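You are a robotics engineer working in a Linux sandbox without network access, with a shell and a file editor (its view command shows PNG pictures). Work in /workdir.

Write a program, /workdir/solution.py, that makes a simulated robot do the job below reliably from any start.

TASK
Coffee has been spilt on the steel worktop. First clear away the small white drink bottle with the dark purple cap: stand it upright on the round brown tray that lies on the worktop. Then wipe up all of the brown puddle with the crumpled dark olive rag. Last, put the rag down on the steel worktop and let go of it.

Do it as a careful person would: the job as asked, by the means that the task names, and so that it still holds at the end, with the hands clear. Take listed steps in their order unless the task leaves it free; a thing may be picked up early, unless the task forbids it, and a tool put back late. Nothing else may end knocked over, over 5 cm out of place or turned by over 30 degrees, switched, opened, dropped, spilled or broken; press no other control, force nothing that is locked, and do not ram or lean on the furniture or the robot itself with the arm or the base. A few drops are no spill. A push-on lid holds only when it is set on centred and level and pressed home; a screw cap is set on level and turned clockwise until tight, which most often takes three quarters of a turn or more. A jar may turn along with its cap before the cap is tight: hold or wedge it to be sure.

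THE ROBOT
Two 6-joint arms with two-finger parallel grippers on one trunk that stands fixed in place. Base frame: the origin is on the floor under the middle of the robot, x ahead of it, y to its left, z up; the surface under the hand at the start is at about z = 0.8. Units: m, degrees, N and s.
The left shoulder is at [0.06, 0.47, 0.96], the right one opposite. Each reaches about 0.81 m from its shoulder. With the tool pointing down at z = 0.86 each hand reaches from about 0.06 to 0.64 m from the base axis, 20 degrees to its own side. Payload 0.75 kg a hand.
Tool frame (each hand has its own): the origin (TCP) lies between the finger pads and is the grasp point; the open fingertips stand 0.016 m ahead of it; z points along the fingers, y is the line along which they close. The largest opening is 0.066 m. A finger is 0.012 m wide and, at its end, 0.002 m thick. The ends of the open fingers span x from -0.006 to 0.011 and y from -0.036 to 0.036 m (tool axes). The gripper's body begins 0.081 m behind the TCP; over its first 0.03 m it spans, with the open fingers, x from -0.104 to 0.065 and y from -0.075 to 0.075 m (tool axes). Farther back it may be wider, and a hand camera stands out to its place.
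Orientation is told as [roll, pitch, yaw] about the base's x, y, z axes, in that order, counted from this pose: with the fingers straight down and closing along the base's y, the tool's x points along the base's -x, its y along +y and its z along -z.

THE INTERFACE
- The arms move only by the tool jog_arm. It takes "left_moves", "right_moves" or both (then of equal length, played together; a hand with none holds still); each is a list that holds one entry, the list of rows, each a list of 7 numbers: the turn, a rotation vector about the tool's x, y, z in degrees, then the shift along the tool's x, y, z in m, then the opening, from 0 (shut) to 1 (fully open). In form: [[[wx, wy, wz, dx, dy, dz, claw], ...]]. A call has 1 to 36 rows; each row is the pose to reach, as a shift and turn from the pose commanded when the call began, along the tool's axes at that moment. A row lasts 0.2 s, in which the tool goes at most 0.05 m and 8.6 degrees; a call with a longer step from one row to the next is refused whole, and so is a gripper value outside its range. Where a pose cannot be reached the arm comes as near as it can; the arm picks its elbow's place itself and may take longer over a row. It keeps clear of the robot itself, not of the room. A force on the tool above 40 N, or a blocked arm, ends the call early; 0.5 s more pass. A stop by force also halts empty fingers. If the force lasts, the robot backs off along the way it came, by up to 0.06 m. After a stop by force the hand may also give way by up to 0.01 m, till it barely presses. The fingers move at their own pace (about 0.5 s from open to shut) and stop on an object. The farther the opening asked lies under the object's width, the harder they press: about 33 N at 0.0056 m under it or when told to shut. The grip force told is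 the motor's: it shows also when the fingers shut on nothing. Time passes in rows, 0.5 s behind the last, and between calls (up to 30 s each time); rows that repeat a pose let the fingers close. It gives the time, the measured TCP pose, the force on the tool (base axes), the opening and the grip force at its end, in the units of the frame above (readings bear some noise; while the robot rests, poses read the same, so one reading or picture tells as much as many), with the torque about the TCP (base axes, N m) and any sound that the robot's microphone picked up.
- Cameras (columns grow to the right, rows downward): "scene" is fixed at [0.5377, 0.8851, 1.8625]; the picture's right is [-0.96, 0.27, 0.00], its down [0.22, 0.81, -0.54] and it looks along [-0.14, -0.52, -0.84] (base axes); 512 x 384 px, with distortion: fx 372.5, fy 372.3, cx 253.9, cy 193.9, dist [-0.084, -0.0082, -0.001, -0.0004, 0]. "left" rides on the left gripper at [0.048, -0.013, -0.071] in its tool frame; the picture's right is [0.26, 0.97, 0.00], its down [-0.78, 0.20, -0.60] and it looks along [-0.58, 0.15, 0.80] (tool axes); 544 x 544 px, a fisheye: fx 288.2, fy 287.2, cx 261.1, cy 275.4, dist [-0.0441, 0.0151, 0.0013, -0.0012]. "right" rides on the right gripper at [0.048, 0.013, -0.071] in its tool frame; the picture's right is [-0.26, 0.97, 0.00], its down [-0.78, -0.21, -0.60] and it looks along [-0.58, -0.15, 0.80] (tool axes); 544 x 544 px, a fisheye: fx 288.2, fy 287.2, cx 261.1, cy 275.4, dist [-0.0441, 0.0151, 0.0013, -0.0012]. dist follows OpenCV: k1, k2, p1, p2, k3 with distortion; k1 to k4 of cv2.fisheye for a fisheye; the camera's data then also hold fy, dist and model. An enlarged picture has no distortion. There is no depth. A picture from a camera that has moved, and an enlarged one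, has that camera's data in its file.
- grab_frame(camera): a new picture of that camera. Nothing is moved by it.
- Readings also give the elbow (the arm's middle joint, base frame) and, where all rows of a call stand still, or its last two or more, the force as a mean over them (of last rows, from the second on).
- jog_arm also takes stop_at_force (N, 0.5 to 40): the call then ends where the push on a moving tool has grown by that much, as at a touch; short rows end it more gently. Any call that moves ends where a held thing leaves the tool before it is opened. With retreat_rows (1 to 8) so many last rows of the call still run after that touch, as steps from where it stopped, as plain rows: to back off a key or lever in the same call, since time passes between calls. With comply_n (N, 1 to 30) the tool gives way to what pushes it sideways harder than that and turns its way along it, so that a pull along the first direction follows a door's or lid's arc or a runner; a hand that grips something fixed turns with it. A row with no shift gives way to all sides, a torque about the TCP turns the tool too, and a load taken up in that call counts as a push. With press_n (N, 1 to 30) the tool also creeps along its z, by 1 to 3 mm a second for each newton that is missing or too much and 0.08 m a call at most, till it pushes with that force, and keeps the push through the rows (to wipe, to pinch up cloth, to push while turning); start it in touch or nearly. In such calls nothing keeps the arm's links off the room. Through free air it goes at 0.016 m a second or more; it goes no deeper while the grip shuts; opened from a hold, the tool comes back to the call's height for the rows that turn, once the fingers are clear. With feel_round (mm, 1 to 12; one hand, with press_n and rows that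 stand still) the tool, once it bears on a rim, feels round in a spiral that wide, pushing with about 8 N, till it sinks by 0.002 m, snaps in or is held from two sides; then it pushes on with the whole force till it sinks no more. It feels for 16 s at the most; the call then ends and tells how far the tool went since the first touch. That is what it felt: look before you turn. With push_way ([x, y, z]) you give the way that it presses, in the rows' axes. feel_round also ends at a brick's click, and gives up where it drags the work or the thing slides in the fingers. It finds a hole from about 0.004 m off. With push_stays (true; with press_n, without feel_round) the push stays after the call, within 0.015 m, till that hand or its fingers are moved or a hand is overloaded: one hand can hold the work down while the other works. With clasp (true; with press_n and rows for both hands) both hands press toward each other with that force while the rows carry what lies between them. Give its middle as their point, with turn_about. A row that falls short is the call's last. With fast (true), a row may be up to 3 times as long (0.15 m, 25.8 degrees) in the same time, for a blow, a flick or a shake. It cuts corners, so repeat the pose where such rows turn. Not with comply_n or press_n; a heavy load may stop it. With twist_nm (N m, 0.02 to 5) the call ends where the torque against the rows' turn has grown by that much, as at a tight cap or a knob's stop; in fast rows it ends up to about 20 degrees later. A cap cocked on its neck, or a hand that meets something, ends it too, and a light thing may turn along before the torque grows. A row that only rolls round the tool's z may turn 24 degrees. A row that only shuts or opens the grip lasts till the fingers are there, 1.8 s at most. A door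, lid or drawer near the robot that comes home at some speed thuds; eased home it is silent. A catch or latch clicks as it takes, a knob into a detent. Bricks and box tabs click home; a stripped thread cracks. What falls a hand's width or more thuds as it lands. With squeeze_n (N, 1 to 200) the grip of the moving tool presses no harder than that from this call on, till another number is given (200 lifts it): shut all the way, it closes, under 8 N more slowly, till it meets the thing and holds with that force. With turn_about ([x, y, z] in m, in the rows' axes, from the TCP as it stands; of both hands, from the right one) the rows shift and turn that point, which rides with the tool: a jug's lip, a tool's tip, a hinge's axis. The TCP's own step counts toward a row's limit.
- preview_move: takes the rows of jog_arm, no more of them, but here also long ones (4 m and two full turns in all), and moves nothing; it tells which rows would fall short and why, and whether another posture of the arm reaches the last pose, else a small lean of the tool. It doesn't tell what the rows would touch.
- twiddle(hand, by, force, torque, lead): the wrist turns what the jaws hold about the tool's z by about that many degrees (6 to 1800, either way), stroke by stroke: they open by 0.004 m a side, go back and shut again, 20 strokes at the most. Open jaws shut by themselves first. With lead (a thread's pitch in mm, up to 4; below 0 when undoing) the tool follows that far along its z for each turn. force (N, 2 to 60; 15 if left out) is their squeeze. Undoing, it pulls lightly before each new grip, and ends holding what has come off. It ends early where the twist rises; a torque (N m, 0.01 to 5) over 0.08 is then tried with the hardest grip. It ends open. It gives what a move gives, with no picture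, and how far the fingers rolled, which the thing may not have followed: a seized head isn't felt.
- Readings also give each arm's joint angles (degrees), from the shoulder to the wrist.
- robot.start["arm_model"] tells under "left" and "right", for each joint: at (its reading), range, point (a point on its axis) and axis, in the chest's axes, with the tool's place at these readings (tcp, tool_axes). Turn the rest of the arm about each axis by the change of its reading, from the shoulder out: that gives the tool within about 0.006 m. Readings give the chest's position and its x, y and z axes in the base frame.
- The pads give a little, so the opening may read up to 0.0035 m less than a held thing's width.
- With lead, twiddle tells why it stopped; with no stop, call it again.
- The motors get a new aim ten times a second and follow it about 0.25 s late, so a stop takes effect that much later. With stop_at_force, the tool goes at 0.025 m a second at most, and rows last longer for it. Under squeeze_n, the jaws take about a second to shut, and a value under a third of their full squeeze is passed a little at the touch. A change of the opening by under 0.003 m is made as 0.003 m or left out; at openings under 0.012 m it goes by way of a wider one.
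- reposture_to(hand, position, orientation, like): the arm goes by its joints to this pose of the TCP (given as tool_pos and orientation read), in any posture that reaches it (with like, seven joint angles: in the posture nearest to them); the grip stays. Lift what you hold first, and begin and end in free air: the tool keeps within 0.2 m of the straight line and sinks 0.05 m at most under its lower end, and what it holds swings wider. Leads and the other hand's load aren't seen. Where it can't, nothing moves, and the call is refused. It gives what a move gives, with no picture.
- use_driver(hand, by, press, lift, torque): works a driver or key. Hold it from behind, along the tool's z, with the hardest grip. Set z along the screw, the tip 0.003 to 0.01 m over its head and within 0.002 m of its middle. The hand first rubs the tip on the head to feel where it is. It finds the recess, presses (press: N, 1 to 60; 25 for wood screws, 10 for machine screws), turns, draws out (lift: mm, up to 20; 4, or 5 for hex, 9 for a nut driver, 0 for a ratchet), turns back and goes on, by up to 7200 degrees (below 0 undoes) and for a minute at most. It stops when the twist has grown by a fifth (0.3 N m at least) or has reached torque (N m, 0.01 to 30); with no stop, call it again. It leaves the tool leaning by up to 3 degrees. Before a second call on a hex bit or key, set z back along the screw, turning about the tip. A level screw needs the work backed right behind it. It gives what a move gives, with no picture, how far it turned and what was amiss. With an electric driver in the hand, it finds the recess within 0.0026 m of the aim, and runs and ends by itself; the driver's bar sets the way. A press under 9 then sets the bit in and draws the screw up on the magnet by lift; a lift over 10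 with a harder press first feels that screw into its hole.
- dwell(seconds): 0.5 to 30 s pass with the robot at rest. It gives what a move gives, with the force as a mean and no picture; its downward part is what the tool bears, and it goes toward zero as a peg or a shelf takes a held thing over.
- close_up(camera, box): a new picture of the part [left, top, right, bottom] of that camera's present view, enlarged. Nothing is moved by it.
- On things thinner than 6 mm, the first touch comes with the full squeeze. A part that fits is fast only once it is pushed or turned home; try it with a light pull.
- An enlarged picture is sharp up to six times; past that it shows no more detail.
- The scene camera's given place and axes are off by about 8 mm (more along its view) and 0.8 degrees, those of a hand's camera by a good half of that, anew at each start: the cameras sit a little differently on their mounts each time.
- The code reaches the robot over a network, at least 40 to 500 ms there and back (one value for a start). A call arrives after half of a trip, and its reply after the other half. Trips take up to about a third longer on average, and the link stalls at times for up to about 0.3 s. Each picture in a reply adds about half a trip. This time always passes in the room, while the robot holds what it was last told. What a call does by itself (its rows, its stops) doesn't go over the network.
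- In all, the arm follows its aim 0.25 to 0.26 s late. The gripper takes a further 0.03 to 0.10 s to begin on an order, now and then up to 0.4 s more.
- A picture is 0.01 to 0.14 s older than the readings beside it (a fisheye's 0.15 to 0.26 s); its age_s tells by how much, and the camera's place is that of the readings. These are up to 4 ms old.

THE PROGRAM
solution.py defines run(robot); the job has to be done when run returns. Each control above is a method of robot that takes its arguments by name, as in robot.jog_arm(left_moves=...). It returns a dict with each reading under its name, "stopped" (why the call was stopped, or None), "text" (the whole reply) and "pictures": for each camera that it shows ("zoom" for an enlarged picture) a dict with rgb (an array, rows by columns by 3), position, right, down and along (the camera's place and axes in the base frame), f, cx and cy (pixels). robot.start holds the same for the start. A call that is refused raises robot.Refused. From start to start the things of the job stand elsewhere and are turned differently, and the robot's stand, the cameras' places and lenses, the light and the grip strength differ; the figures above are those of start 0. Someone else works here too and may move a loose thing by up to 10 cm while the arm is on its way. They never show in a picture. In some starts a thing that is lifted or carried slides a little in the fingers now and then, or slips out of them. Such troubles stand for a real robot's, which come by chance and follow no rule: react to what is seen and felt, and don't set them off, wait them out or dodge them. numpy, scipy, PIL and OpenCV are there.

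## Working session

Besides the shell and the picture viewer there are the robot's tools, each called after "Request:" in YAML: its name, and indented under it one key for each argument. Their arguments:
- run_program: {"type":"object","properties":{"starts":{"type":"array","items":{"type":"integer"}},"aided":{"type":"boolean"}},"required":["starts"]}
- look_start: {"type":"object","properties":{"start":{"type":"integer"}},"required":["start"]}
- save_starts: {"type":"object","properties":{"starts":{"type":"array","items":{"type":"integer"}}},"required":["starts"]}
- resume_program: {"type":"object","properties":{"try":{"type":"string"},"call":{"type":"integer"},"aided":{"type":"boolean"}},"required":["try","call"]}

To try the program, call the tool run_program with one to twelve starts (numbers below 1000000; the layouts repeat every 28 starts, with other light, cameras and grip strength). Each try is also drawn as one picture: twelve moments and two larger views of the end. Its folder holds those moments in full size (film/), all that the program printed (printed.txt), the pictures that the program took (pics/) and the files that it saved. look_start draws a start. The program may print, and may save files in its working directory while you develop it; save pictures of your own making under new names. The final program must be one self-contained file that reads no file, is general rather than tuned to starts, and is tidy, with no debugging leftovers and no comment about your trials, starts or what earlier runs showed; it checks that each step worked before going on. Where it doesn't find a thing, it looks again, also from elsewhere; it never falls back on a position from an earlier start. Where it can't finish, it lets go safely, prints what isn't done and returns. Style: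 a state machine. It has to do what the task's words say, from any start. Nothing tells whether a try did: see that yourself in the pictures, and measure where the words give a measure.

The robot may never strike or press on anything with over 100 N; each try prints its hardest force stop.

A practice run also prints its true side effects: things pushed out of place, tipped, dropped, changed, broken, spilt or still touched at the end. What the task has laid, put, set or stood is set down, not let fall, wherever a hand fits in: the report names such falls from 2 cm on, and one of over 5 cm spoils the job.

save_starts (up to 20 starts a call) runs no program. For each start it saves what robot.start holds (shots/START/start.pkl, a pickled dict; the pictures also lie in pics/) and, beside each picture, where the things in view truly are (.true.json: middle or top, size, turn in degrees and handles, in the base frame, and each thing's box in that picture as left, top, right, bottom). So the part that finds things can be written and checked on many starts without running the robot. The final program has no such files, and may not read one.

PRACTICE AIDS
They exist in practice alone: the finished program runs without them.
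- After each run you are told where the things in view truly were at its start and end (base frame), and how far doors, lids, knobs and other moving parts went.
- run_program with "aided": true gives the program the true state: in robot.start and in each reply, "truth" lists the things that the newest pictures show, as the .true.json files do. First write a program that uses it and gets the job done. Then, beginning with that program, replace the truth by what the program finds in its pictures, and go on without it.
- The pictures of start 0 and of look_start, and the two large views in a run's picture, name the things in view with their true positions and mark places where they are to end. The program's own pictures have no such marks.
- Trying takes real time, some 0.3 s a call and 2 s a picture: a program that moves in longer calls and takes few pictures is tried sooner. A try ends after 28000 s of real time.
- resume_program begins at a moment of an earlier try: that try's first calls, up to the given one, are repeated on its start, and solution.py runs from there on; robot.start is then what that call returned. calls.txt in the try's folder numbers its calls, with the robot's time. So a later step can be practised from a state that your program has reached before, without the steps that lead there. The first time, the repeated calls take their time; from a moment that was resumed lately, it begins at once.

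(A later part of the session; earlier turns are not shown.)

Request:
run_program:
  starts: [25,26,28,29,30,31,32,33,34,35,36,37]
  aided: true

```text
start 25: the program ran to its end; ended at 52 s after 32 calls; force stops 0; side effects: none; picture: runs/011_start25/film.png
truly, at the start (base frame, m): yoghurt drink bottle middle [0.435, -0.048, 0.893], turned 89.0 degrees; serving tray middle [0.53, 0.18, 0.812], turned -90.0 degrees; wiping rag middle [0.578, -0.125, 0.814], its own corners [[0.513, -0.073, 0.802], [0.602, -0.043, 0.802], [0.583, -0.035, 0.804], [0.509, -0.235, 0.811]], 31% lying open; steel worktop top [0.55, 0.2, 0.8], turned -90.0 degrees; bottle cap middle [0.435, -0.048, 0.98], turned 89.0 degrees; scale power key middle [0.49, -0.412, 0.823], slid to -0.0 (shut 0.0, open 0.002); saucer middle [0.57, 0.439, 0.81], turned -90.0 degrees
truly, at the end (base frame, m): yoghurt drink bottle middle [0.527, 0.157, 0.898], turned 109.0 degrees; serving tray middle [0.53, 0.18, 0.812], turned -90.0 degrees; wiping rag middle [0.578, -0.125, 0.814], its own corners [[0.513, -0.073, 0.802], [0.602, -0.043, 0.802], [0.583, -0.035, 0.804], [0.509, -0.235, 0.811]], 31% lying open; steel worktop top [0.55, 0.2, 0.8], turned -90.0 degrees; scale power key middle [0.49, -0.412, 0.823], slid to -0.0 (shut 0.0, open 0.002); scale tare key middle [0.509, -0.547, 0.823], slid to -0.0 (shut 0.0, open 0.002); coffee cup middle [0.361, 0.713, 0.834], turned -178.0 degrees; bar scale middle [0.556, -0.472, 0.815], turned -82.0 degrees; bottle cap middle [0.678, -0.49, 1.106], turned 20.0 degrees; coffee cup middle [0.558, 0.578, 0.834], turned -117.0 degrees; saucer middle [0.57, 0.439, 0.81], turned -90.0 degrees; bottle cap middle [0.527, 0.157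, 0.985], turned 109.0 degrees; blood orange syrup bottle middle [0.678, -0.49, 0.957], turned 20.0 degrees
truly, parts that move: scale power key slides from 0 (shut) to 2 (open) mm: -0 at the start, -0 to -0 on the way, -0 at the end; scale tare key slides from 0 (shut) to 2 (open) mm: -0 at the start, -0 to -0 on the way, -0 at the end
Done: the bottle stands on the tray, the puddle is wiped up, the rag is put down.
find_bott@0 hover_by_@6 grasp_cap@8 carry_bot@14 set_bottl@22 check_bot@28 find_spil@32 t 52.0

start 26: the program ran to its end; ended at 51 s after 33 calls; force stops 0; side effects: none; picture: runs/011_start26/film.png
truly, at the start (base frame, m): yoghurt drink bottle middle [0.398, 0.003, 0.893], turned 91.0 degrees; serving tray middle [0.48, 0.23, 0.812], turned -90.0 degrees; wiping rag middle [0.528, -0.075, 0.814], its own corners [[0.463, -0.023, 0.802], [0.552, 0.007, 0.802], [0.533, 0.014, 0.804], [0.459, -0.185, 0.811]], 31% lying open; steel worktop top [0.5, 0.25, 0.8], turned -90.0 degrees; bottle cap middle [0.398, 0.003, 0.98], turned 91.0 degrees; scale power key middle [0.44, -0.363, 0.823], slid to -0.0 (shut 0.0, open 0.002)
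truly, at the end (base frame, m): yoghurt drink bottle middle [0.459, 0.216, 0.898], turned 112.0 degrees; serving tray middle [0.48, 0.23, 0.812], turned -90.0 degrees; wiping rag middle [0.528, -0.075, 0.814], its own corners [[0.463, -0.023, 0.802], [0.552, 0.007, 0.802], [0.533, 0.014, 0.804], [0.459, -0.185, 0.811]], 31% lying open; steel worktop top [0.5, 0.25, 0.8], turned -90.0 degrees; bottle cap middle [0.459, 0.216, 0.985], turned 112.0 degrees; scale tare key middle [0.459, -0.497, 0.823], slid to -0.0 (shut 0.0, open 0.002); scale power key middle [0.44, -0.363, 0.823], slid to -0.0 (shut 0.0, open 0.002); bottle cap middle [0.628, -0.44, 1.106], turned 20.0 degrees; bar scale middle [0.506, -0.422, 0.815], turned -82.0 degrees; saucer middle [0.521, 0.489, 0.81], turned -90.0 degrees; coffee cup middle [0.508, 0.628, 0.834], turned -117.0 degrees; blood orange syrup bottle middle [0.628, -0.44, 0.957], turned 20.0 degrees; coffee cup middle [0.311, 0.763, 0.834], turned -178.0 degrees; bottle cap middle [0.648, -0.618, 1.034], turned -145.0 degrees; bottle cap middle [0.664, -0.346, 1.034], turned -98.0 degrees; bottle cap middle [0.72, -0.462, 1.081], turned -140.0 degrees
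truly, parts that move: scale power key slides from 0 (shut) to 2 (open) mm: -0 at the start, -0 to -0 on the way, -0 at the end; scale tare key slides from 0 (shut) to 2 (open) mm: -0 at the start, -0 to -0 on the way, -0 at the end
Done: the bottle stands on the tray, the puddle is wiped up, the rag is put down.
find_bott@0 hover_by_@6 grasp_cap@8 carry_bot@15 set_bottl@23 check_bot@29 find_spil@33 t 51.0

start 28: the program ran to its end; ended at 48 s after 31 calls; force stops 0; side effects: none; picture: runs/011_start28/film.png
truly, at the start (base frame, m): yoghurt drink bottle middle [0.405, -0.054, 0.893], turned -156.0 degrees; serving tray middle [0.48, 0.18, 0.812], turned -90.0 degrees; wiping rag middle [0.528, -0.125, 0.814], its own corners [[0.463, -0.073, 0.802], [0.552, -0.043, 0.802], [0.533, -0.035, 0.804], [0.459, -0.235, 0.811]], 31% lying open; steel worktop top [0.5, 0.2, 0.8], turned -90.0 degrees; bottle cap middle [0.405, -0.054, 0.98], turned -155.0 degrees; saucer middle [0.52, 0.439, 0.81], turned -90.0 degrees; bottle cap middle [0.686, -0.303, 0.949], turned -110.0 degrees; bottle cap middle [0.664, -0.396, 1.034], turned -98.0 degrees; mint sprig middle [0.673, -0.233, 0.837], turned -90.0 degrees; bar spoon middle [0.736, -0.175, 0.959], turned 132.0 degrees; ribbed glass middle [0.673, -0.233, 0.836], turned -90.0 degrees; steel muddler middle [0.719, -0.204, 0.883], turned -90.0 degrees
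truly, at the end (base frame, m): yoghurt drink bottle middle [0.448, 0.17, 0.898], turned -139.0 degrees; serving tray middle [0.48, 0.18, 0.812], turned -90.0 degrees; wiping rag middle [0.528, -0.125, 0.814], its own corners [[0.463, -0.073, 0.802], [0.552, -0.043, 0.802], [0.533, -0.035, 0.804], [0.459, -0.235, 0.811]], 31% lying open; steel worktop top [0.5, 0.2, 0.8], turned -90.0 degrees; scale power key middle [0.44, -0.412, 0.823], slid to -0.0 (shut 0.0, open 0.002); scale tare key middle [0.459, -0.547, 0.823], slid to -0.0 (shut 0.0, open 0.002); bottle cap middle [0.628, -0.49, 1.106], turned 20.0 degrees; coffee cup middle [0.311, 0.713, 0.834], turned -178.0 degrees; bottle cap middle [0.448, 0.17, 0.985], turned -139.0 degrees; bar scale middle [0.506, -0.472, 0.815], turned -82.0 degrees; coffee cup middle [0.508, 0.578, 0.834], turned -117.0 degrees; saucer middle [0.52, 0.439, 0.81], turned -90.0 degrees; blood orange syrup bottle middle [0.628, -0.49, 0.957], turned 20.0 degrees; bottle cap middle [0.664, -0.396, 1.034], turned -98.0 degrees; bottle cap middle [0.648, -0.668, 1.034], turned -145.0 degrees; coconut milk bottle middle [0.664, -0.396, 0.919], turned -98.0 degrees
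truly, parts that move: scale power key slides from 0 (shut) to 2 (open) mm: -0 at the start, -0 to -0 on the way, -0 at the end; scale tare key slides from 0 (shut) to 2 (open) mm: -0 at the start, -0 to -0 on the way, -0 at the end
Done: the bottle stands on the tray, the puddle is wiped up, the rag is put down.
find_bott@0 hover_by_@5 grasp_cap@7 carry_bot@13 set_bottl@21 check_bot@27 find_spil@31 t 48.4

start 29: the program ran to its end; ended at 66 s after 34 calls; force stops 0; side effects: none; picture: runs/011_start29/film.png
truly, at the start (base frame, m): yoghurt drink bottle middle [0.442, -0.053, 0.893], turned 101.0 degrees; serving tray middle [0.53, 0.18, 0.812], turned -90.0 degrees; wiping rag middle [0.578, -0.125, 0.814], its own corners [[0.513, -0.073, 0.802], [0.602, -0.043, 0.802], [0.583, -0.035, 0.804], [0.509, -0.235, 0.811]], 31% lying open; steel worktop top [0.55, 0.2, 0.8], turned -90.0 degrees; bottle cap middle [0.442, -0.053, 0.98], turned 101.0 degrees; scale power key middle [0.49, -0.412, 0.823], slid to -0.0 (shut 0.0, open 0.002); saucer middle [0.57, 0.439, 0.81], turned -90.0 degrees; bottle cap middle [0.736, -0.303, 0.949], turned -110.0 degrees; mint sprig middle [0.723, -0.233, 0.837], turned -90.0 degrees; bar scale middle [0.556, -0.472, 0.815], turned -82.0 degrees
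truly, at the end (base frame, m): yoghurt drink bottle middle [0.525, 0.152, 0.898], turned 124.0 degrees; serving tray middle [0.53, 0.18, 0.812], turned -90.0 degrees; wiping rag middle [0.578, -0.125, 0.814], its own corners [[0.513, -0.073, 0.802], [0.602, -0.043, 0.802], [0.583, -0.035, 0.804], [0.509, -0.235, 0.811]], 31% lying open; steel worktop top [0.55, 0.2, 0.8], turned -90.0 degrees; scale power key middle [0.49, -0.412, 0.823], slid to -0.0 (shut 0.0, open 0.002); scale tare key middle [0.509, -0.547, 0.823], slid to -0.0 (shut 0.0, open 0.002); coffee cup middle [0.361, 0.713, 0.834], turned -178.0 degrees; bar scale middle [0.556, -0.472, 0.815], turned -82.0 degrees; bottle cap middle [0.678, -0.49, 1.106], turned 20.0 degrees; coffee cup middle [0.558, 0.578, 0.834], turned -117.0 degrees; bottle cap middle [0.525, 0.152, 0.985], turned 124.0 degrees; saucer middle [0.57, 0.439, 0.81], turned -90.0 degrees; blood orange syrup bottle middle [0.678, -0.49, 0.957], turned 20.0 degrees
truly, parts that move: scale power key slides from 0 (shut) to 2 (open) mm: -0 at the start, -0 to -0 on the way, -0 at the end; scale tare key slides from 0 (shut) to 2 (open) mm: -0 at the start, -0 to -0 on the way, -0 at the end
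Done: the bottle stands on the tray, the puddle is wiped up, the rag is put down.
find_bott@0 hover_by_@6 grasp_cap@8 carry_bot@14 set_bottl@24 check_bot@30 find_spil@34 t 64.9

start 30: the program ran to its end; ended at 56 s after 36 calls; force stops 0; side effects: none; picture: runs/011_start30/film.png
truly, at the start (base frame, m): yoghurt drink bottle middle [0.415, -0.067, 0.893], turned -88.0 degrees; serving tray middle [0.48, 0.18, 0.812], turned -90.0 degrees; wiping rag middle [0.528, -0.125, 0.814], its own corners [[0.463, -0.073, 0.802], [0.552, -0.043, 0.802], [0.533, -0.036, 0.804], [0.459, -0.235, 0.811]], 31% lying open; steel worktop top [0.5, 0.2, 0.8], turned -90.0 degrees; bottle cap middle [0.415, -0.067, 0.98], turned -88.0 degrees; scale power key middle [0.44, -0.413, 0.823], slid to -0.0 (shut 0.0, open 0.002); bottle cap middle [0.686, -0.303, 0.949], turned -110.0 degrees; mint sprig middle [0.673, -0.233, 0.837], turned -90.0 degrees; bottle cap middle [0.664, -0.396, 1.034], turned -98.0 degrees; ribbed glass middle [0.673, -0.233, 0.836], turned -90.0 degrees; saucer middle [0.521, 0.439, 0.81], turned -90.0 degrees; bar spoon middle [0.736, -0.175, 0.959], turned 132.0 degrees; steel muddler middle [0.719, -0.204, 0.883], turned -90.0 degrees; squeeze bottle middle [0.686, -0.303, 0.869], turned -110.0 degrees; bar scale middle [0.506, -0.472, 0.815], turned -82.0 degrees; coconut milk bottle middle [0.664, -0.396, 0.919], turned -98.0 degrees
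truly, at the end (base frame, m): yoghurt drink bottle middle [0.459, 0.21, 0.898], turned -65.0 degrees; serving tray middle [0.48, 0.18, 0.812], turned -90.0 degrees; wiping rag middle [0.528, -0.125, 0.814], its own corners [[0.463, -0.073, 0.802], [0.552, -0.043, 0.802], [0.533, -0.036, 0.804], [0.459, -0.235, 0.811]], 31% lying open; steel worktop top [0.5, 0.2, 0.8], turned -90.0 degrees; scale power key middle [0.44, -0.413, 0.823], slid to -0.0 (shut 0.0, open 0.002); bottle cap middle [0.459, 0.21, 0.985], turned -65.0 degrees; scale tare key middle [0.459, -0.547, 0.823], slid to -0.0 (shut 0.0, open 0.002); bottle cap middle [0.628, -0.49, 1.106], turned 20.0 degrees; coffee cup middle [0.311, 0.713, 0.834], turned -178.0 degrees; bar scale middle [0.506, -0.472, 0.815], turned -82.0 degrees; coffee cup middle [0.508, 0.578, 0.834], turned -117.0 degrees; saucer middle [0.521, 0.439, 0.81], turned -90.0 degrees; blood orange syrup bottle middle [0.628, -0.49, 0.957], turned 20.0 degrees; bottle cap middle [0.664, -0.396, 1.034], turned -98.0 degrees; bottle cap middle [0.648, -0.668, 1.034], turned -145.0 degrees; coconut milk bottle middle [0.664, -0.396, 0.919], turned -98.0 degrees
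truly, parts that move: scale power key slides from 0 (shut) to 2 (open) mm: -0 at the start, -0 to -0 on the way, -0 at the end; scale tare key slides from 0 (shut) to 2 (open) mm: -0 at the start, -0 to -0 on the way, -0 at the end
Done: the bottle stands on the tray, the puddle is wiped up, the rag is put down.
find_bott@0 hover_by_@6 grasp_cap@8 carry_bot@17 set_bottl@26 check_bot@32 find_spil@36 t 55.3

start 31: the program ran to its end; ended at 68 s after 33 calls; force stops 0; side effects: none; picture: runs/011_start31/film.png
truly, at the start (base frame, m): yoghurt drink bottle middle [0.41, -0.052, 0.893], turned -22.0 degrees; serving tray middle [0.48, 0.18, 0.812], turned -90.0 degrees; wiping rag middle [0.528, -0.125, 0.814], its own corners [[0.463, -0.073, 0.802], [0.552, -0.043, 0.802], [0.533, -0.035, 0.804], [0.459, -0.235, 0.811]], 31% lying open; steel worktop top [0.5, 0.2, 0.8], turned -90.0 degrees; bottle cap middle [0.41, -0.052, 0.98], turned -22.0 degrees; saucer middle [0.52, 0.439, 0.81], turned -90.0 degrees; scale power key middle [0.44, -0.412, 0.823], slid to -0.0 (shut 0.0, open 0.002); bottle cap middle [0.686, -0.303, 0.949], turned -110.0 degrees; mint sprig middle [0.673, -0.233, 0.837], turned -90.0 degrees; bar spoon middle [0.736, -0.175, 0.959], turned 132.0 degrees; ribbed glass middle [0.673, -0.233, 0.836], turned -90.0 degrees; steel muddler middle [0.719, -0.204, 0.883], turned -90.0 degrees; squeeze bottle middle [0.686, -0.303, 0.869], turned -110.0 degrees; long muddler middle [0.772, -0.179, 0.977], turned -90.0 degrees; bar spoon middle [0.772, -0.106, 0.958], turned -8.0 degrees
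truly, at the end (base frame, m): yoghurt drink bottle middle [0.476, 0.167, 0.898], turned -1.0 degrees; serving tray middle [0.48, 0.18, 0.812], turned -90.0 degrees; wiping rag middle [0.528, -0.125, 0.814], its own corners [[0.463, -0.073, 0.802], [0.552, -0.043, 0.802], [0.533, -0.035, 0.804], [0.459, -0.235, 0.811]], 31% lying open; steel worktop top [0.5, 0.2, 0.8], turned -90.0 degrees; scale power key middle [0.44, -0.412, 0.823], slid to -0.0 (shut 0.0, open 0.002); scale tare key middle [0.459, -0.547, 0.823], slid to -0.0 (shut 0.0, open 0.002); bottle cap middle [0.628, -0.49, 1.106], turned 20.0 degrees; coffee cup middle [0.311, 0.713, 0.834], turned -178.0 degrees; bar scale middle [0.506, -0.472, 0.815], turned -82.0 degrees; coffee cup middle [0.508, 0.578, 0.834], turned -117.0 degrees; bottle cap middle [0.476, 0.167, 0.985], turned -1.0 degrees; saucer middle [0.52, 0.439, 0.81], turned -90.0 degrees; blood orange syrup bottle middle [0.628, -0.49, 0.957], turned 20.0 degrees; bottle cap middle [0.664, -0.396, 1.034], turned -98.0 degrees; bottle cap middle [0.648, -0.668, 1.034], turned -145.0 degrees
truly, parts that move: scale power key slides from 0 (shut) to 2 (open) mm: -0 at the start, -0 to -0 on the way, -0 at the end; scale tare key slides from 0 (shut) to 2 (open) mm: -0 at the start, -0 to -0 on the way, -0 at the end
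Done: the bottle stands on the tray, the puddle is wiped up, the rag is put down.
find_bott@0 hover_by_@6 grasp_cap@8 carry_bot@14 set_bottl@23 check_bot@29 find_spil@33 t 66.7

start 32: the program ran to its end; ended at 58 s after 32 calls; force stops 0; side effects: none; picture: runs/011_start32/film.png
truly, at the start (base frame, m): yoghurt drink bottle middle [0.391, -0.045, 0.893], turned -179.0 degrees; serving tray middle [0.48, 0.18, 0.812], turned -90.0 degrees; wiping rag middle [0.528, -0.125, 0.814], its own corners [[0.463, -0.073, 0.802], [0.552, -0.043, 0.802], [0.533, -0.035, 0.804], [0.459, -0.235, 0.811]], 31% lying open; steel worktop top [0.5, 0.2, 0.8], turned -90.0 degrees; bottle cap middle [0.391, -0.045, 0.98], turned -179.0 degrees; scale power key middle [0.44, -0.412, 0.823], slid to -0.0 (shut 0.0, open 0.002); bottle cap middle [0.686, -0.303, 0.949], turned -110.0 degrees; mint sprig middle [0.673, -0.233, 0.837], turned -90.0 degrees; ribbed glass middle [0.673, -0.233, 0.836], turned -90.0 degrees; bottle cap middle [0.664, -0.396, 1.034], turned -98.0 degrees; bar spoon middle [0.736, -0.175, 0.959], turned 132.0 degrees; steel muddler middle [0.719, -0.204, 0.883], turned -90.0 degrees; bar scale middle [0.506, -0.472, 0.815], turned -82.0 degrees; squeeze bottle middle [0.686, -0.303, 0.869], turned -110.0 degrees; coconut milk bottle middle [0.664, -0.396, 0.919], turned -98.0 degrees
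truly, at the end (base frame, m): yoghurt drink bottle middle [0.495, 0.194, 0.898], turned -157.0 degrees; serving tray middle [0.48, 0.18, 0.812], turned -90.0 degrees; wiping rag middle [0.528, -0.125, 0.814], its own corners [[0.463, -0.073, 0.802], [0.552, -0.043, 0.802], [0.533, -0.035, 0.804], [0.459, -0.235, 0.811]], 31% lying open; steel worktop top [0.5, 0.2, 0.8], turned -90.0 degrees; scale power key middle [0.44, -0.412, 0.823], slid to -0.0 (shut 0.0, open 0.002); scale tare key middle [0.459, -0.547, 0.823], slid to -0.0 (shut 0.0, open 0.002); bottle cap middle [0.628, -0.49, 1.106], turned 20.0 degrees; bar scale middle [0.506, -0.472, 0.815], turned -82.0 degrees; coffee cup middle [0.311, 0.713, 0.834], turned -178.0 degrees; bottle cap middle [0.495, 0.194, 0.985], turned -157.0 degrees; coffee cup middle [0.508, 0.578, 0.834], turned -117.0 degrees; saucer middle [0.52, 0.439, 0.81], turned -90.0 degrees; blood orange syrup bottle middle [0.628, -0.49, 0.957], turned 20.0 degrees; bottle cap middle [0.664, -0.396, 1.034], turned -98.0 degrees; bottle cap middle [0.648, -0.668, 1.034], turned -145.0 degrees; coconut milk bottle middle [0.664, -0.396, 0.919], turned -98.0 degrees
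truly, parts that move: scale power key slides from 0 (shut) to 2 (open) mm: -0 at the start, -0 to -0 on the way, -0 at the end; scale tare key slides from 0 (shut) to 2 (open) mm: -0 at the start, -0 to -0 on the way, -0 at the end
Done: the bottle stands on the tray, the puddle is wiped up, the rag is put down.
find_bott@0 hover_by_@5 grasp_cap@7 carry_bot@13 set_bottl@22 check_bot@28 find_spil@32 t 57.2

start 33: the program ran to its end; ended at 62 s after 35 calls; force stops 0; side effects: none; picture: runs/011_start33/film.png
truly, at the start (base frame, m): yoghurt drink bottle middle [0.45, -0.052, 0.893], turned 164.0 degrees; serving tray middle [0.53, 0.18, 0.812], turned -90.0 degrees; wiping rag middle [0.578, -0.125, 0.814], its own corners [[0.513, -0.073, 0.802], [0.602, -0.043, 0.802], [0.583, -0.036, 0.804], [0.509, -0.235, 0.811]], 31% lying open; steel worktop top [0.55, 0.2, 0.8], turned -90.0 degrees; bottle cap middle [0.45, -0.052, 0.98], turned 164.0 degrees; tumbler middle [0.5, -0.92, 0.846], turned -90.0 degrees; bottle cap middle [0.698, -0.668, 1.034], turned -145.0 degrees; bar scale middle [0.556, -0.472, 0.815], turned -82.0 degrees; saucer middle [0.571, 0.439, 0.81], turned -90.0 degrees; lemon juice bottle middle [0.698, -0.668, 0.919], turned -145.0 degrees; scale power key middle [0.49, -0.413, 0.823], slid to -0.0 (shut 0.0, open 0.002); blood orange syrup bottle middle [0.678, -0.49, 0.957], turned 20.0 degrees; bottle cap middle [0.678, -0.49, 1.106], turned 20.0 degrees
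truly, at the end (base frame, m): yoghurt drink bottle middle [0.534, 0.194, 0.898], turned -172.0 degrees; serving tray middle [0.53, 0.18, 0.812], turned -90.0 degrees; wiping rag middle [0.578, -0.125, 0.814], its own corners [[0.513, -0.073, 0.802], [0.602, -0.043, 0.802], [0.583, -0.036, 0.804], [0.509, -0.235, 0.811]], 31% lying open; steel worktop top [0.55, 0.2, 0.8], turned -90.0 degrees; scale power key middle [0.49, -0.413, 0.823], slid to -0.0 (shut 0.0, open 0.002); scale tare key middle [0.509, -0.547, 0.823], slid to -0.0 (shut 0.0, open 0.002); coffee cup middle [0.361, 0.713, 0.834], turned -178.0 degrees; bottle cap middle [0.534, 0.194, 0.985], turned -172.0 degrees; bar scale middle [0.556, -0.472, 0.815], turned -82.0 degrees; bottle cap middle [0.678, -0.49, 1.106], turned 20.0 degrees; coffee cup middle [0.558, 0.578, 0.834], turned -117.0 degrees; saucer middle [0.571, 0.439, 0.81], turned -90.0 degrees; blood orange syrup bottle middle [0.678, -0.49, 0.957], turned 20.0 degrees
truly, parts that move: scale power key slides from 0 (shut) to 2 (open) mm: -0 at the start, -0 to -0 on the way, -0 at the end; scale tare key slides from 0 (shut) to 2 (open) mm: -0 at the start, -0 to -0 on the way, -0 at the end
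Done: the bottle stands on the tray, the puddle is wiped up, the rag is put down.
find_bott@0 hover_by_@6 grasp_cap@8 carry_bot@15 set_bottl@25 check_bot@31 find_spil@35 t 61.5

start 34: the program ran to its end; ended at 50 s after 34 calls; force stops 0; side effects: none; picture: runs/011_start34/film.png
truly, at the start (base frame, m): yoghurt drink bottle middle [0.459, -0.048, 0.893], turned -82.0 degrees; serving tray middle [0.53, 0.18, 0.812], turned -90.0 degrees; wiping rag middle [0.578, -0.125, 0.814], its own corners [[0.513, -0.073, 0.802], [0.602, -0.043, 0.802], [0.583, -0.035, 0.804], [0.509, -0.235, 0.811]], 31% lying open; steel worktop top [0.55, 0.2, 0.8], turned -90.0 degrees; bottle cap middle [0.459, -0.048, 0.98], turned -82.0 degrees; scale power key middle [0.49, -0.412, 0.823], slid to -0.0 (shut 0.0, open 0.002); bottle cap middle [0.736, -0.303, 0.949], turned -110.0 degrees; bar scale middle [0.556, -0.472, 0.815], turned -82.0 degrees; mint sprig middle [0.723, -0.233, 0.837], turned -90.0 degrees; bottle cap middle [0.714, -0.396, 1.034], turned -98.0 degrees; ribbed glass middle [0.723, -0.233, 0.836], turned -90.0 degrees; squeeze bottle middle [0.736, -0.303, 0.869], turned -110.0 degrees; coconut milk bottle middle [0.714, -0.396, 0.919], turned -98.0 degrees; steel muddler middle [0.769, -0.204, 0.883], turned -90.0 degrees; bar spoon middle [0.786, -0.175, 0.959], turned 132.0 degrees; scale tare key middle [0.509, -0.547, 0.823], slid to -0.0 (shut 0.0, open 0.002)
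truly, at the end (base frame, m): yoghurt drink bottle middle [0.517, 0.162, 0.898], turned -63.0 degrees; serving tray middle [0.53, 0.18, 0.812], turned -90.0 degrees; wiping rag middle [0.578, -0.125, 0.814], its own corners [[0.513, -0.073, 0.802], [0.602, -0.043, 0.802], [0.583, -0.035, 0.804], [0.509, -0.235, 0.811]], 31% lying open; steel worktop top [0.55, 0.2, 0.8], turned -90.0 degrees; scale power key middle [0.49, -0.412, 0.823], slid to -0.0 (shut 0.0, open 0.002); scale tare key middle [0.509, -0.547, 0.823], slid to -0.0 (shut 0.0, open 0.002); coffee cup middle [0.361, 0.713, 0.834], turned -178.0 degrees; bar scale middle [0.556, -0.472, 0.815], turned -82.0 degrees; bottle cap middle [0.678, -0.49, 1.106], turned 20.0 degrees; coffee cup middle [0.558, 0.578, 0.834], turned -117.0 degrees; bottle cap middle [0.517, 0.162, 0.985], turned -63.0 degrees; saucer middle [0.57, 0.439, 0.81], turned -90.0 degrees; blood orange syrup bottle middle [0.678, -0.49, 0.957], turned 20.0 degrees
truly, parts that move: scale power key slides from 0 (shut) to 2 (open) mm: -0 at the start, -0 to -0 on the way, -0 at the end; scale tare key slides from 0 (shut) to 2 (open) mm: -0 at the start, -0 to -0 on the way, -0 at the end
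Done: the bottle stands on the tray, the puddle is wiped up, the rag is put down.
find_bott@0 hover_by_@5 grasp_cap@7 carry_bot@16 set_bottl@24 check_bot@30 find_spil@34 t 49.9

start 35: the program ran to its end; ended at 57 s after 31 calls; force stops 0; side effects: none; picture: runs/011_start35/film.png
truly, at the start (base frame, m): yoghurt drink bottle middle [0.414, -0.075, 0.893], turned 85.0 degrees; serving tray middle [0.48, 0.18, 0.812], turned -90.0 degrees; wiping rag middle [0.528, -0.125, 0.814], its own corners [[0.463, -0.073, 0.802], [0.552, -0.043, 0.802], [0.533, -0.035, 0.804], [0.459, -0.235, 0.811]], 31% lying open; steel worktop top [0.5, 0.2, 0.8], turned -90.0 degrees; bottle cap middle [0.414, -0.075, 0.98], turned 85.0 degrees; scale power key middle [0.44, -0.412, 0.823], slid to -0.0 (shut 0.0, open 0.002); mint sprig middle [0.673, -0.233, 0.837], turned -90.0 degrees; bottle cap middle [0.686, -0.303, 0.949], turned -110.0 degrees; saucer middle [0.52, 0.439, 0.81], turned -90.0 degrees; ribbed glass middle [0.673, -0.233, 0.836], turned -90.0 degrees; bar spoon middle [0.736, -0.175, 0.959], turned 132.0 degrees; steel muddler middle [0.719, -0.204, 0.883], turned -90.0 degrees; squeeze bottle middle [0.686, -0.303, 0.869], turned -110.0 degrees; bottle cap middle [0.664, -0.396, 1.034], turned -98.0 degrees; bar scale middle [0.506, -0.472, 0.815], turned -82.0 degrees; long muddler middle [0.772, -0.179, 0.977], turned -90.0 degrees
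truly, at the end (base frame, m): yoghurt drink bottle middle [0.451, 0.153, 0.898], turned 103.0 degrees; serving tray middle [0.48, 0.18, 0.812], turned -90.0 degrees; wiping rag middle [0.528, -0.125, 0.814], its own corners [[0.463, -0.073, 0.802], [0.552, -0.043, 0.802], [0.533, -0.035, 0.804], [0.459, -0.235, 0.811]], 31% lying open; steel worktop top [0.5, 0.2, 0.8], turned -90.0 degrees; scale power key middle [0.44, -0.412, 0.823], slid to -0.0 (shut 0.0, open 0.002); scale tare key middle [0.459, -0.547, 0.823], slid to -0.0 (shut 0.0, open 0.002); bottle cap middle [0.628, -0.49, 1.106], turned 20.0 degrees; coffee cup middle [0.311, 0.713, 0.834], turned -178.0 degrees; bar scale middle [0.506, -0.472, 0.815], turned -82.0 degrees; coffee cup middle [0.508, 0.578, 0.834], turned -117.0 degrees; bottle cap middle [0.451, 0.153, 0.985], turned 103.0 degrees; saucer middle [0.52, 0.439, 0.81], turned -90.0 degrees; blood orange syrup bottle middle [0.628, -0.49, 0.957], turned 20.0 degrees; bottle cap middle [0.664, -0.396, 1.034], turned -98.0 degrees; bottle cap middle [0.648, -0.668, 1.034], turned -145.0 degrees; coconut milk bottle middle [0.664, -0.396, 0.919], turned -98.0 degrees
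truly, parts that move: scale power key slides from 0 (shut) to 2 (open) mm: -0 at the start, -0 to -0 on the way, -0 at the end; scale tare key slides from 0 (shut) to 2 (open) mm: -0 at the start, -0 to -0 on the way, -0 at the end
Done: the bottle stands on the tray, the puddle is wiped up, the rag is put down.
find_bott@0 hover_by_@6 grasp_cap@8 carry_bot@14 set_bottl@21 check_bot@27 find_spil@31 t 56.4

start 36: the program ran to its end; ended at 58 s after 38 calls; force stops 0; side effects: none; picture: runs/011_start36/film.png
truly, at the start (base frame, m): yoghurt drink bottle middle [0.447, -0.059, 0.893], turned -178.0 degrees; serving tray middle [0.53, 0.18, 0.812], turned -90.0 degrees; wiping rag middle [0.578, -0.125, 0.814], its own corners [[0.513, -0.073, 0.802], [0.602, -0.043, 0.802], [0.583, -0.036, 0.804], [0.509, -0.235, 0.811]], 31% lying open; steel worktop top [0.55, 0.2, 0.8], turned -90.0 degrees; bottle cap middle [0.447, -0.059, 0.98], turned -178.0 degrees; scale power key middle [0.49, -0.413, 0.823], slid to -0.0 (shut 0.0, open 0.002); saucer middle [0.571, 0.439, 0.81], turned -90.0 degrees; bottle cap middle [0.736, -0.303, 0.949], turned -110.0 degrees; mint sprig middle [0.723, -0.233, 0.837], turned -90.0 degrees
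truly, at the end (base frame, m): yoghurt drink bottle middle [0.503, 0.163, 0.898], turned -158.0 degrees; serving tray middle [0.53, 0.18, 0.812], turned -90.0 degrees; wiping rag middle [0.578, -0.125, 0.814], its own corners [[0.513, -0.073, 0.802], [0.602, -0.043, 0.802], [0.583, -0.036, 0.804], [0.509, -0.235, 0.811]], 31% lying open; steel worktop top [0.55, 0.2, 0.8], turned -90.0 degrees; scale power key middle [0.49, -0.413, 0.823], slid to -0.0 (shut 0.0, open 0.002); scale tare key middle [0.509, -0.547, 0.823], slid to -0.0 (shut 0.0, open 0.002); coffee cup middle [0.361, 0.713, 0.834], turned -178.0 degrees; bottle cap middle [0.503, 0.163, 0.985], turned -158.0 degrees; bar scale middle [0.556, -0.472, 0.815], turned -82.0 degrees; bottle cap middle [0.678, -0.49, 1.106], turned 20.0 degrees; coffee cup middle [0.558, 0.578, 0.834], turned -117.0 degrees; saucer middle [0.571, 0.439, 0.81], turned -90.0 degrees; blood orange syrup bottle middle [0.678, -0.49, 0.957], turned 20.0 degrees
truly, parts that move: scale power key slides from 0 (shut) to 2 (open) mm: -0 at the start, -0 to -0 on the way, -0 at the end; scale tare key slides from 0 (shut) to 2 (open) mm: -0 at the start, -0 to -0 on the way, -0 at the end
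Done: the bottle stands on the tray, the puddle is wiped up, the rag is put down.
find_bott@0 hover_by_@6 grasp_cap@8 carry_bot@20 set_bottl@28 check_bot@34 find_spil@38 t 57.4

start 37: the program ran to its end; ended at 62 s after 35 calls; force stops 0; side effects: none; picture: runs/011_start37/film.png
truly, at the start (base frame, m): yoghurt drink bottle middle [0.407, -0.045, 0.893], turned 5.0 degrees; serving tray middle [0.48, 0.18, 0.812], turned -90.0 degrees; wiping rag middle [0.528, -0.125, 0.814], its own corners [[0.463, -0.073, 0.802], [0.552, -0.043, 0.802], [0.533, -0.035, 0.804], [0.459, -0.235, 0.811]], 31% lying open; steel worktop top [0.5, 0.2, 0.8], turned -90.0 degrees; bottle cap middle [0.407, -0.045, 0.98], turned 5.0 degrees; scale power key middle [0.44, -0.412, 0.823], slid to -0.0 (shut 0.0, open 0.002); bottle cap middle [0.686, -0.303, 0.949], turned -110.0 degrees; mint sprig middle [0.673, -0.233, 0.837], turned -90.0 degrees; ribbed glass middle [0.673, -0.233, 0.836], turned -90.0 degrees; bar spoon middle [0.736, -0.175, 0.959], turned 132.0 degrees; saucer middle [0.52, 0.439, 0.81], turned -90.0 degrees; steel muddler middle [0.719, -0.204, 0.883], turned -90.0 degrees; bottle cap middle [0.664, -0.396, 1.034], turned -98.0 degrees; squeeze bottle middle [0.686, -0.303, 0.869], turned -110.0 degrees; long muddler middle [0.772, -0.179, 0.977], turned -90.0 degrees; bar spoon middle [0.772, -0.106, 0.958], turned -8.0 degrees
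truly, at the end (base frame, m): yoghurt drink bottle middle [0.469, 0.135, 0.898], turned 17.0 degrees; serving tray middle [0.48, 0.18, 0.812], turned -90.0 degrees; wiping rag middle [0.528, -0.125, 0.814], its own corners [[0.463, -0.073, 0.802], [0.552, -0.043, 0.802], [0.533, -0.035, 0.804], [0.459, -0.235, 0.811]], 31% lying open; steel worktop top [0.5, 0.2, 0.8], turned -90.0 degrees; scale power key middle [0.44, -0.412, 0.823], slid to -0.0 (shut 0.0, open 0.002); scale tare key middle [0.459, -0.547, 0.823], slid to -0.0 (shut 0.0, open 0.002); bottle cap middle [0.628, -0.49, 1.106], turned 20.0 degrees; coffee cup middle [0.311, 0.713, 0.834], turned -178.0 degrees; bar scale middle [0.506, -0.472, 0.815], turned -82.0 degrees; coffee cup middle [0.508, 0.578, 0.834], turned -117.0 degrees; saucer middle [0.52, 0.439, 0.81], turned -90.0 degrees; blood orange syrup bottle middle [0.628, -0.49, 0.957], turned 20.0 degrees; bottle cap middle [0.664, -0.396, 1.034], turned -98.0 degrees; bottle cap middle [0.469, 0.135, 0.985], turned 17.0 degrees; bottle cap middle [0.648, -0.668, 1.034], turned -145.0 degrees; coconut milk bottle middle [0.664, -0.396, 0.919], turned -98.0 degrees
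truly, parts that move: scale power key slides from 0 (shut) to 2 (open) mm: -0 at the start, -0 to -0 on the way, -0 at the end; scale tare key slides from 0 (shut) to 2 (open) mm: -0 at the start, -0 to -0 on the way, -0 at the end
Done: the bottle stands on the tray, the puddle is wiped up, the rag is put down.
find_bott@0 hover_by_@6 grasp_cap@8 carry_bot@17 set_bottl@25 check_bot@31 find_spil@35 t 61.1
```

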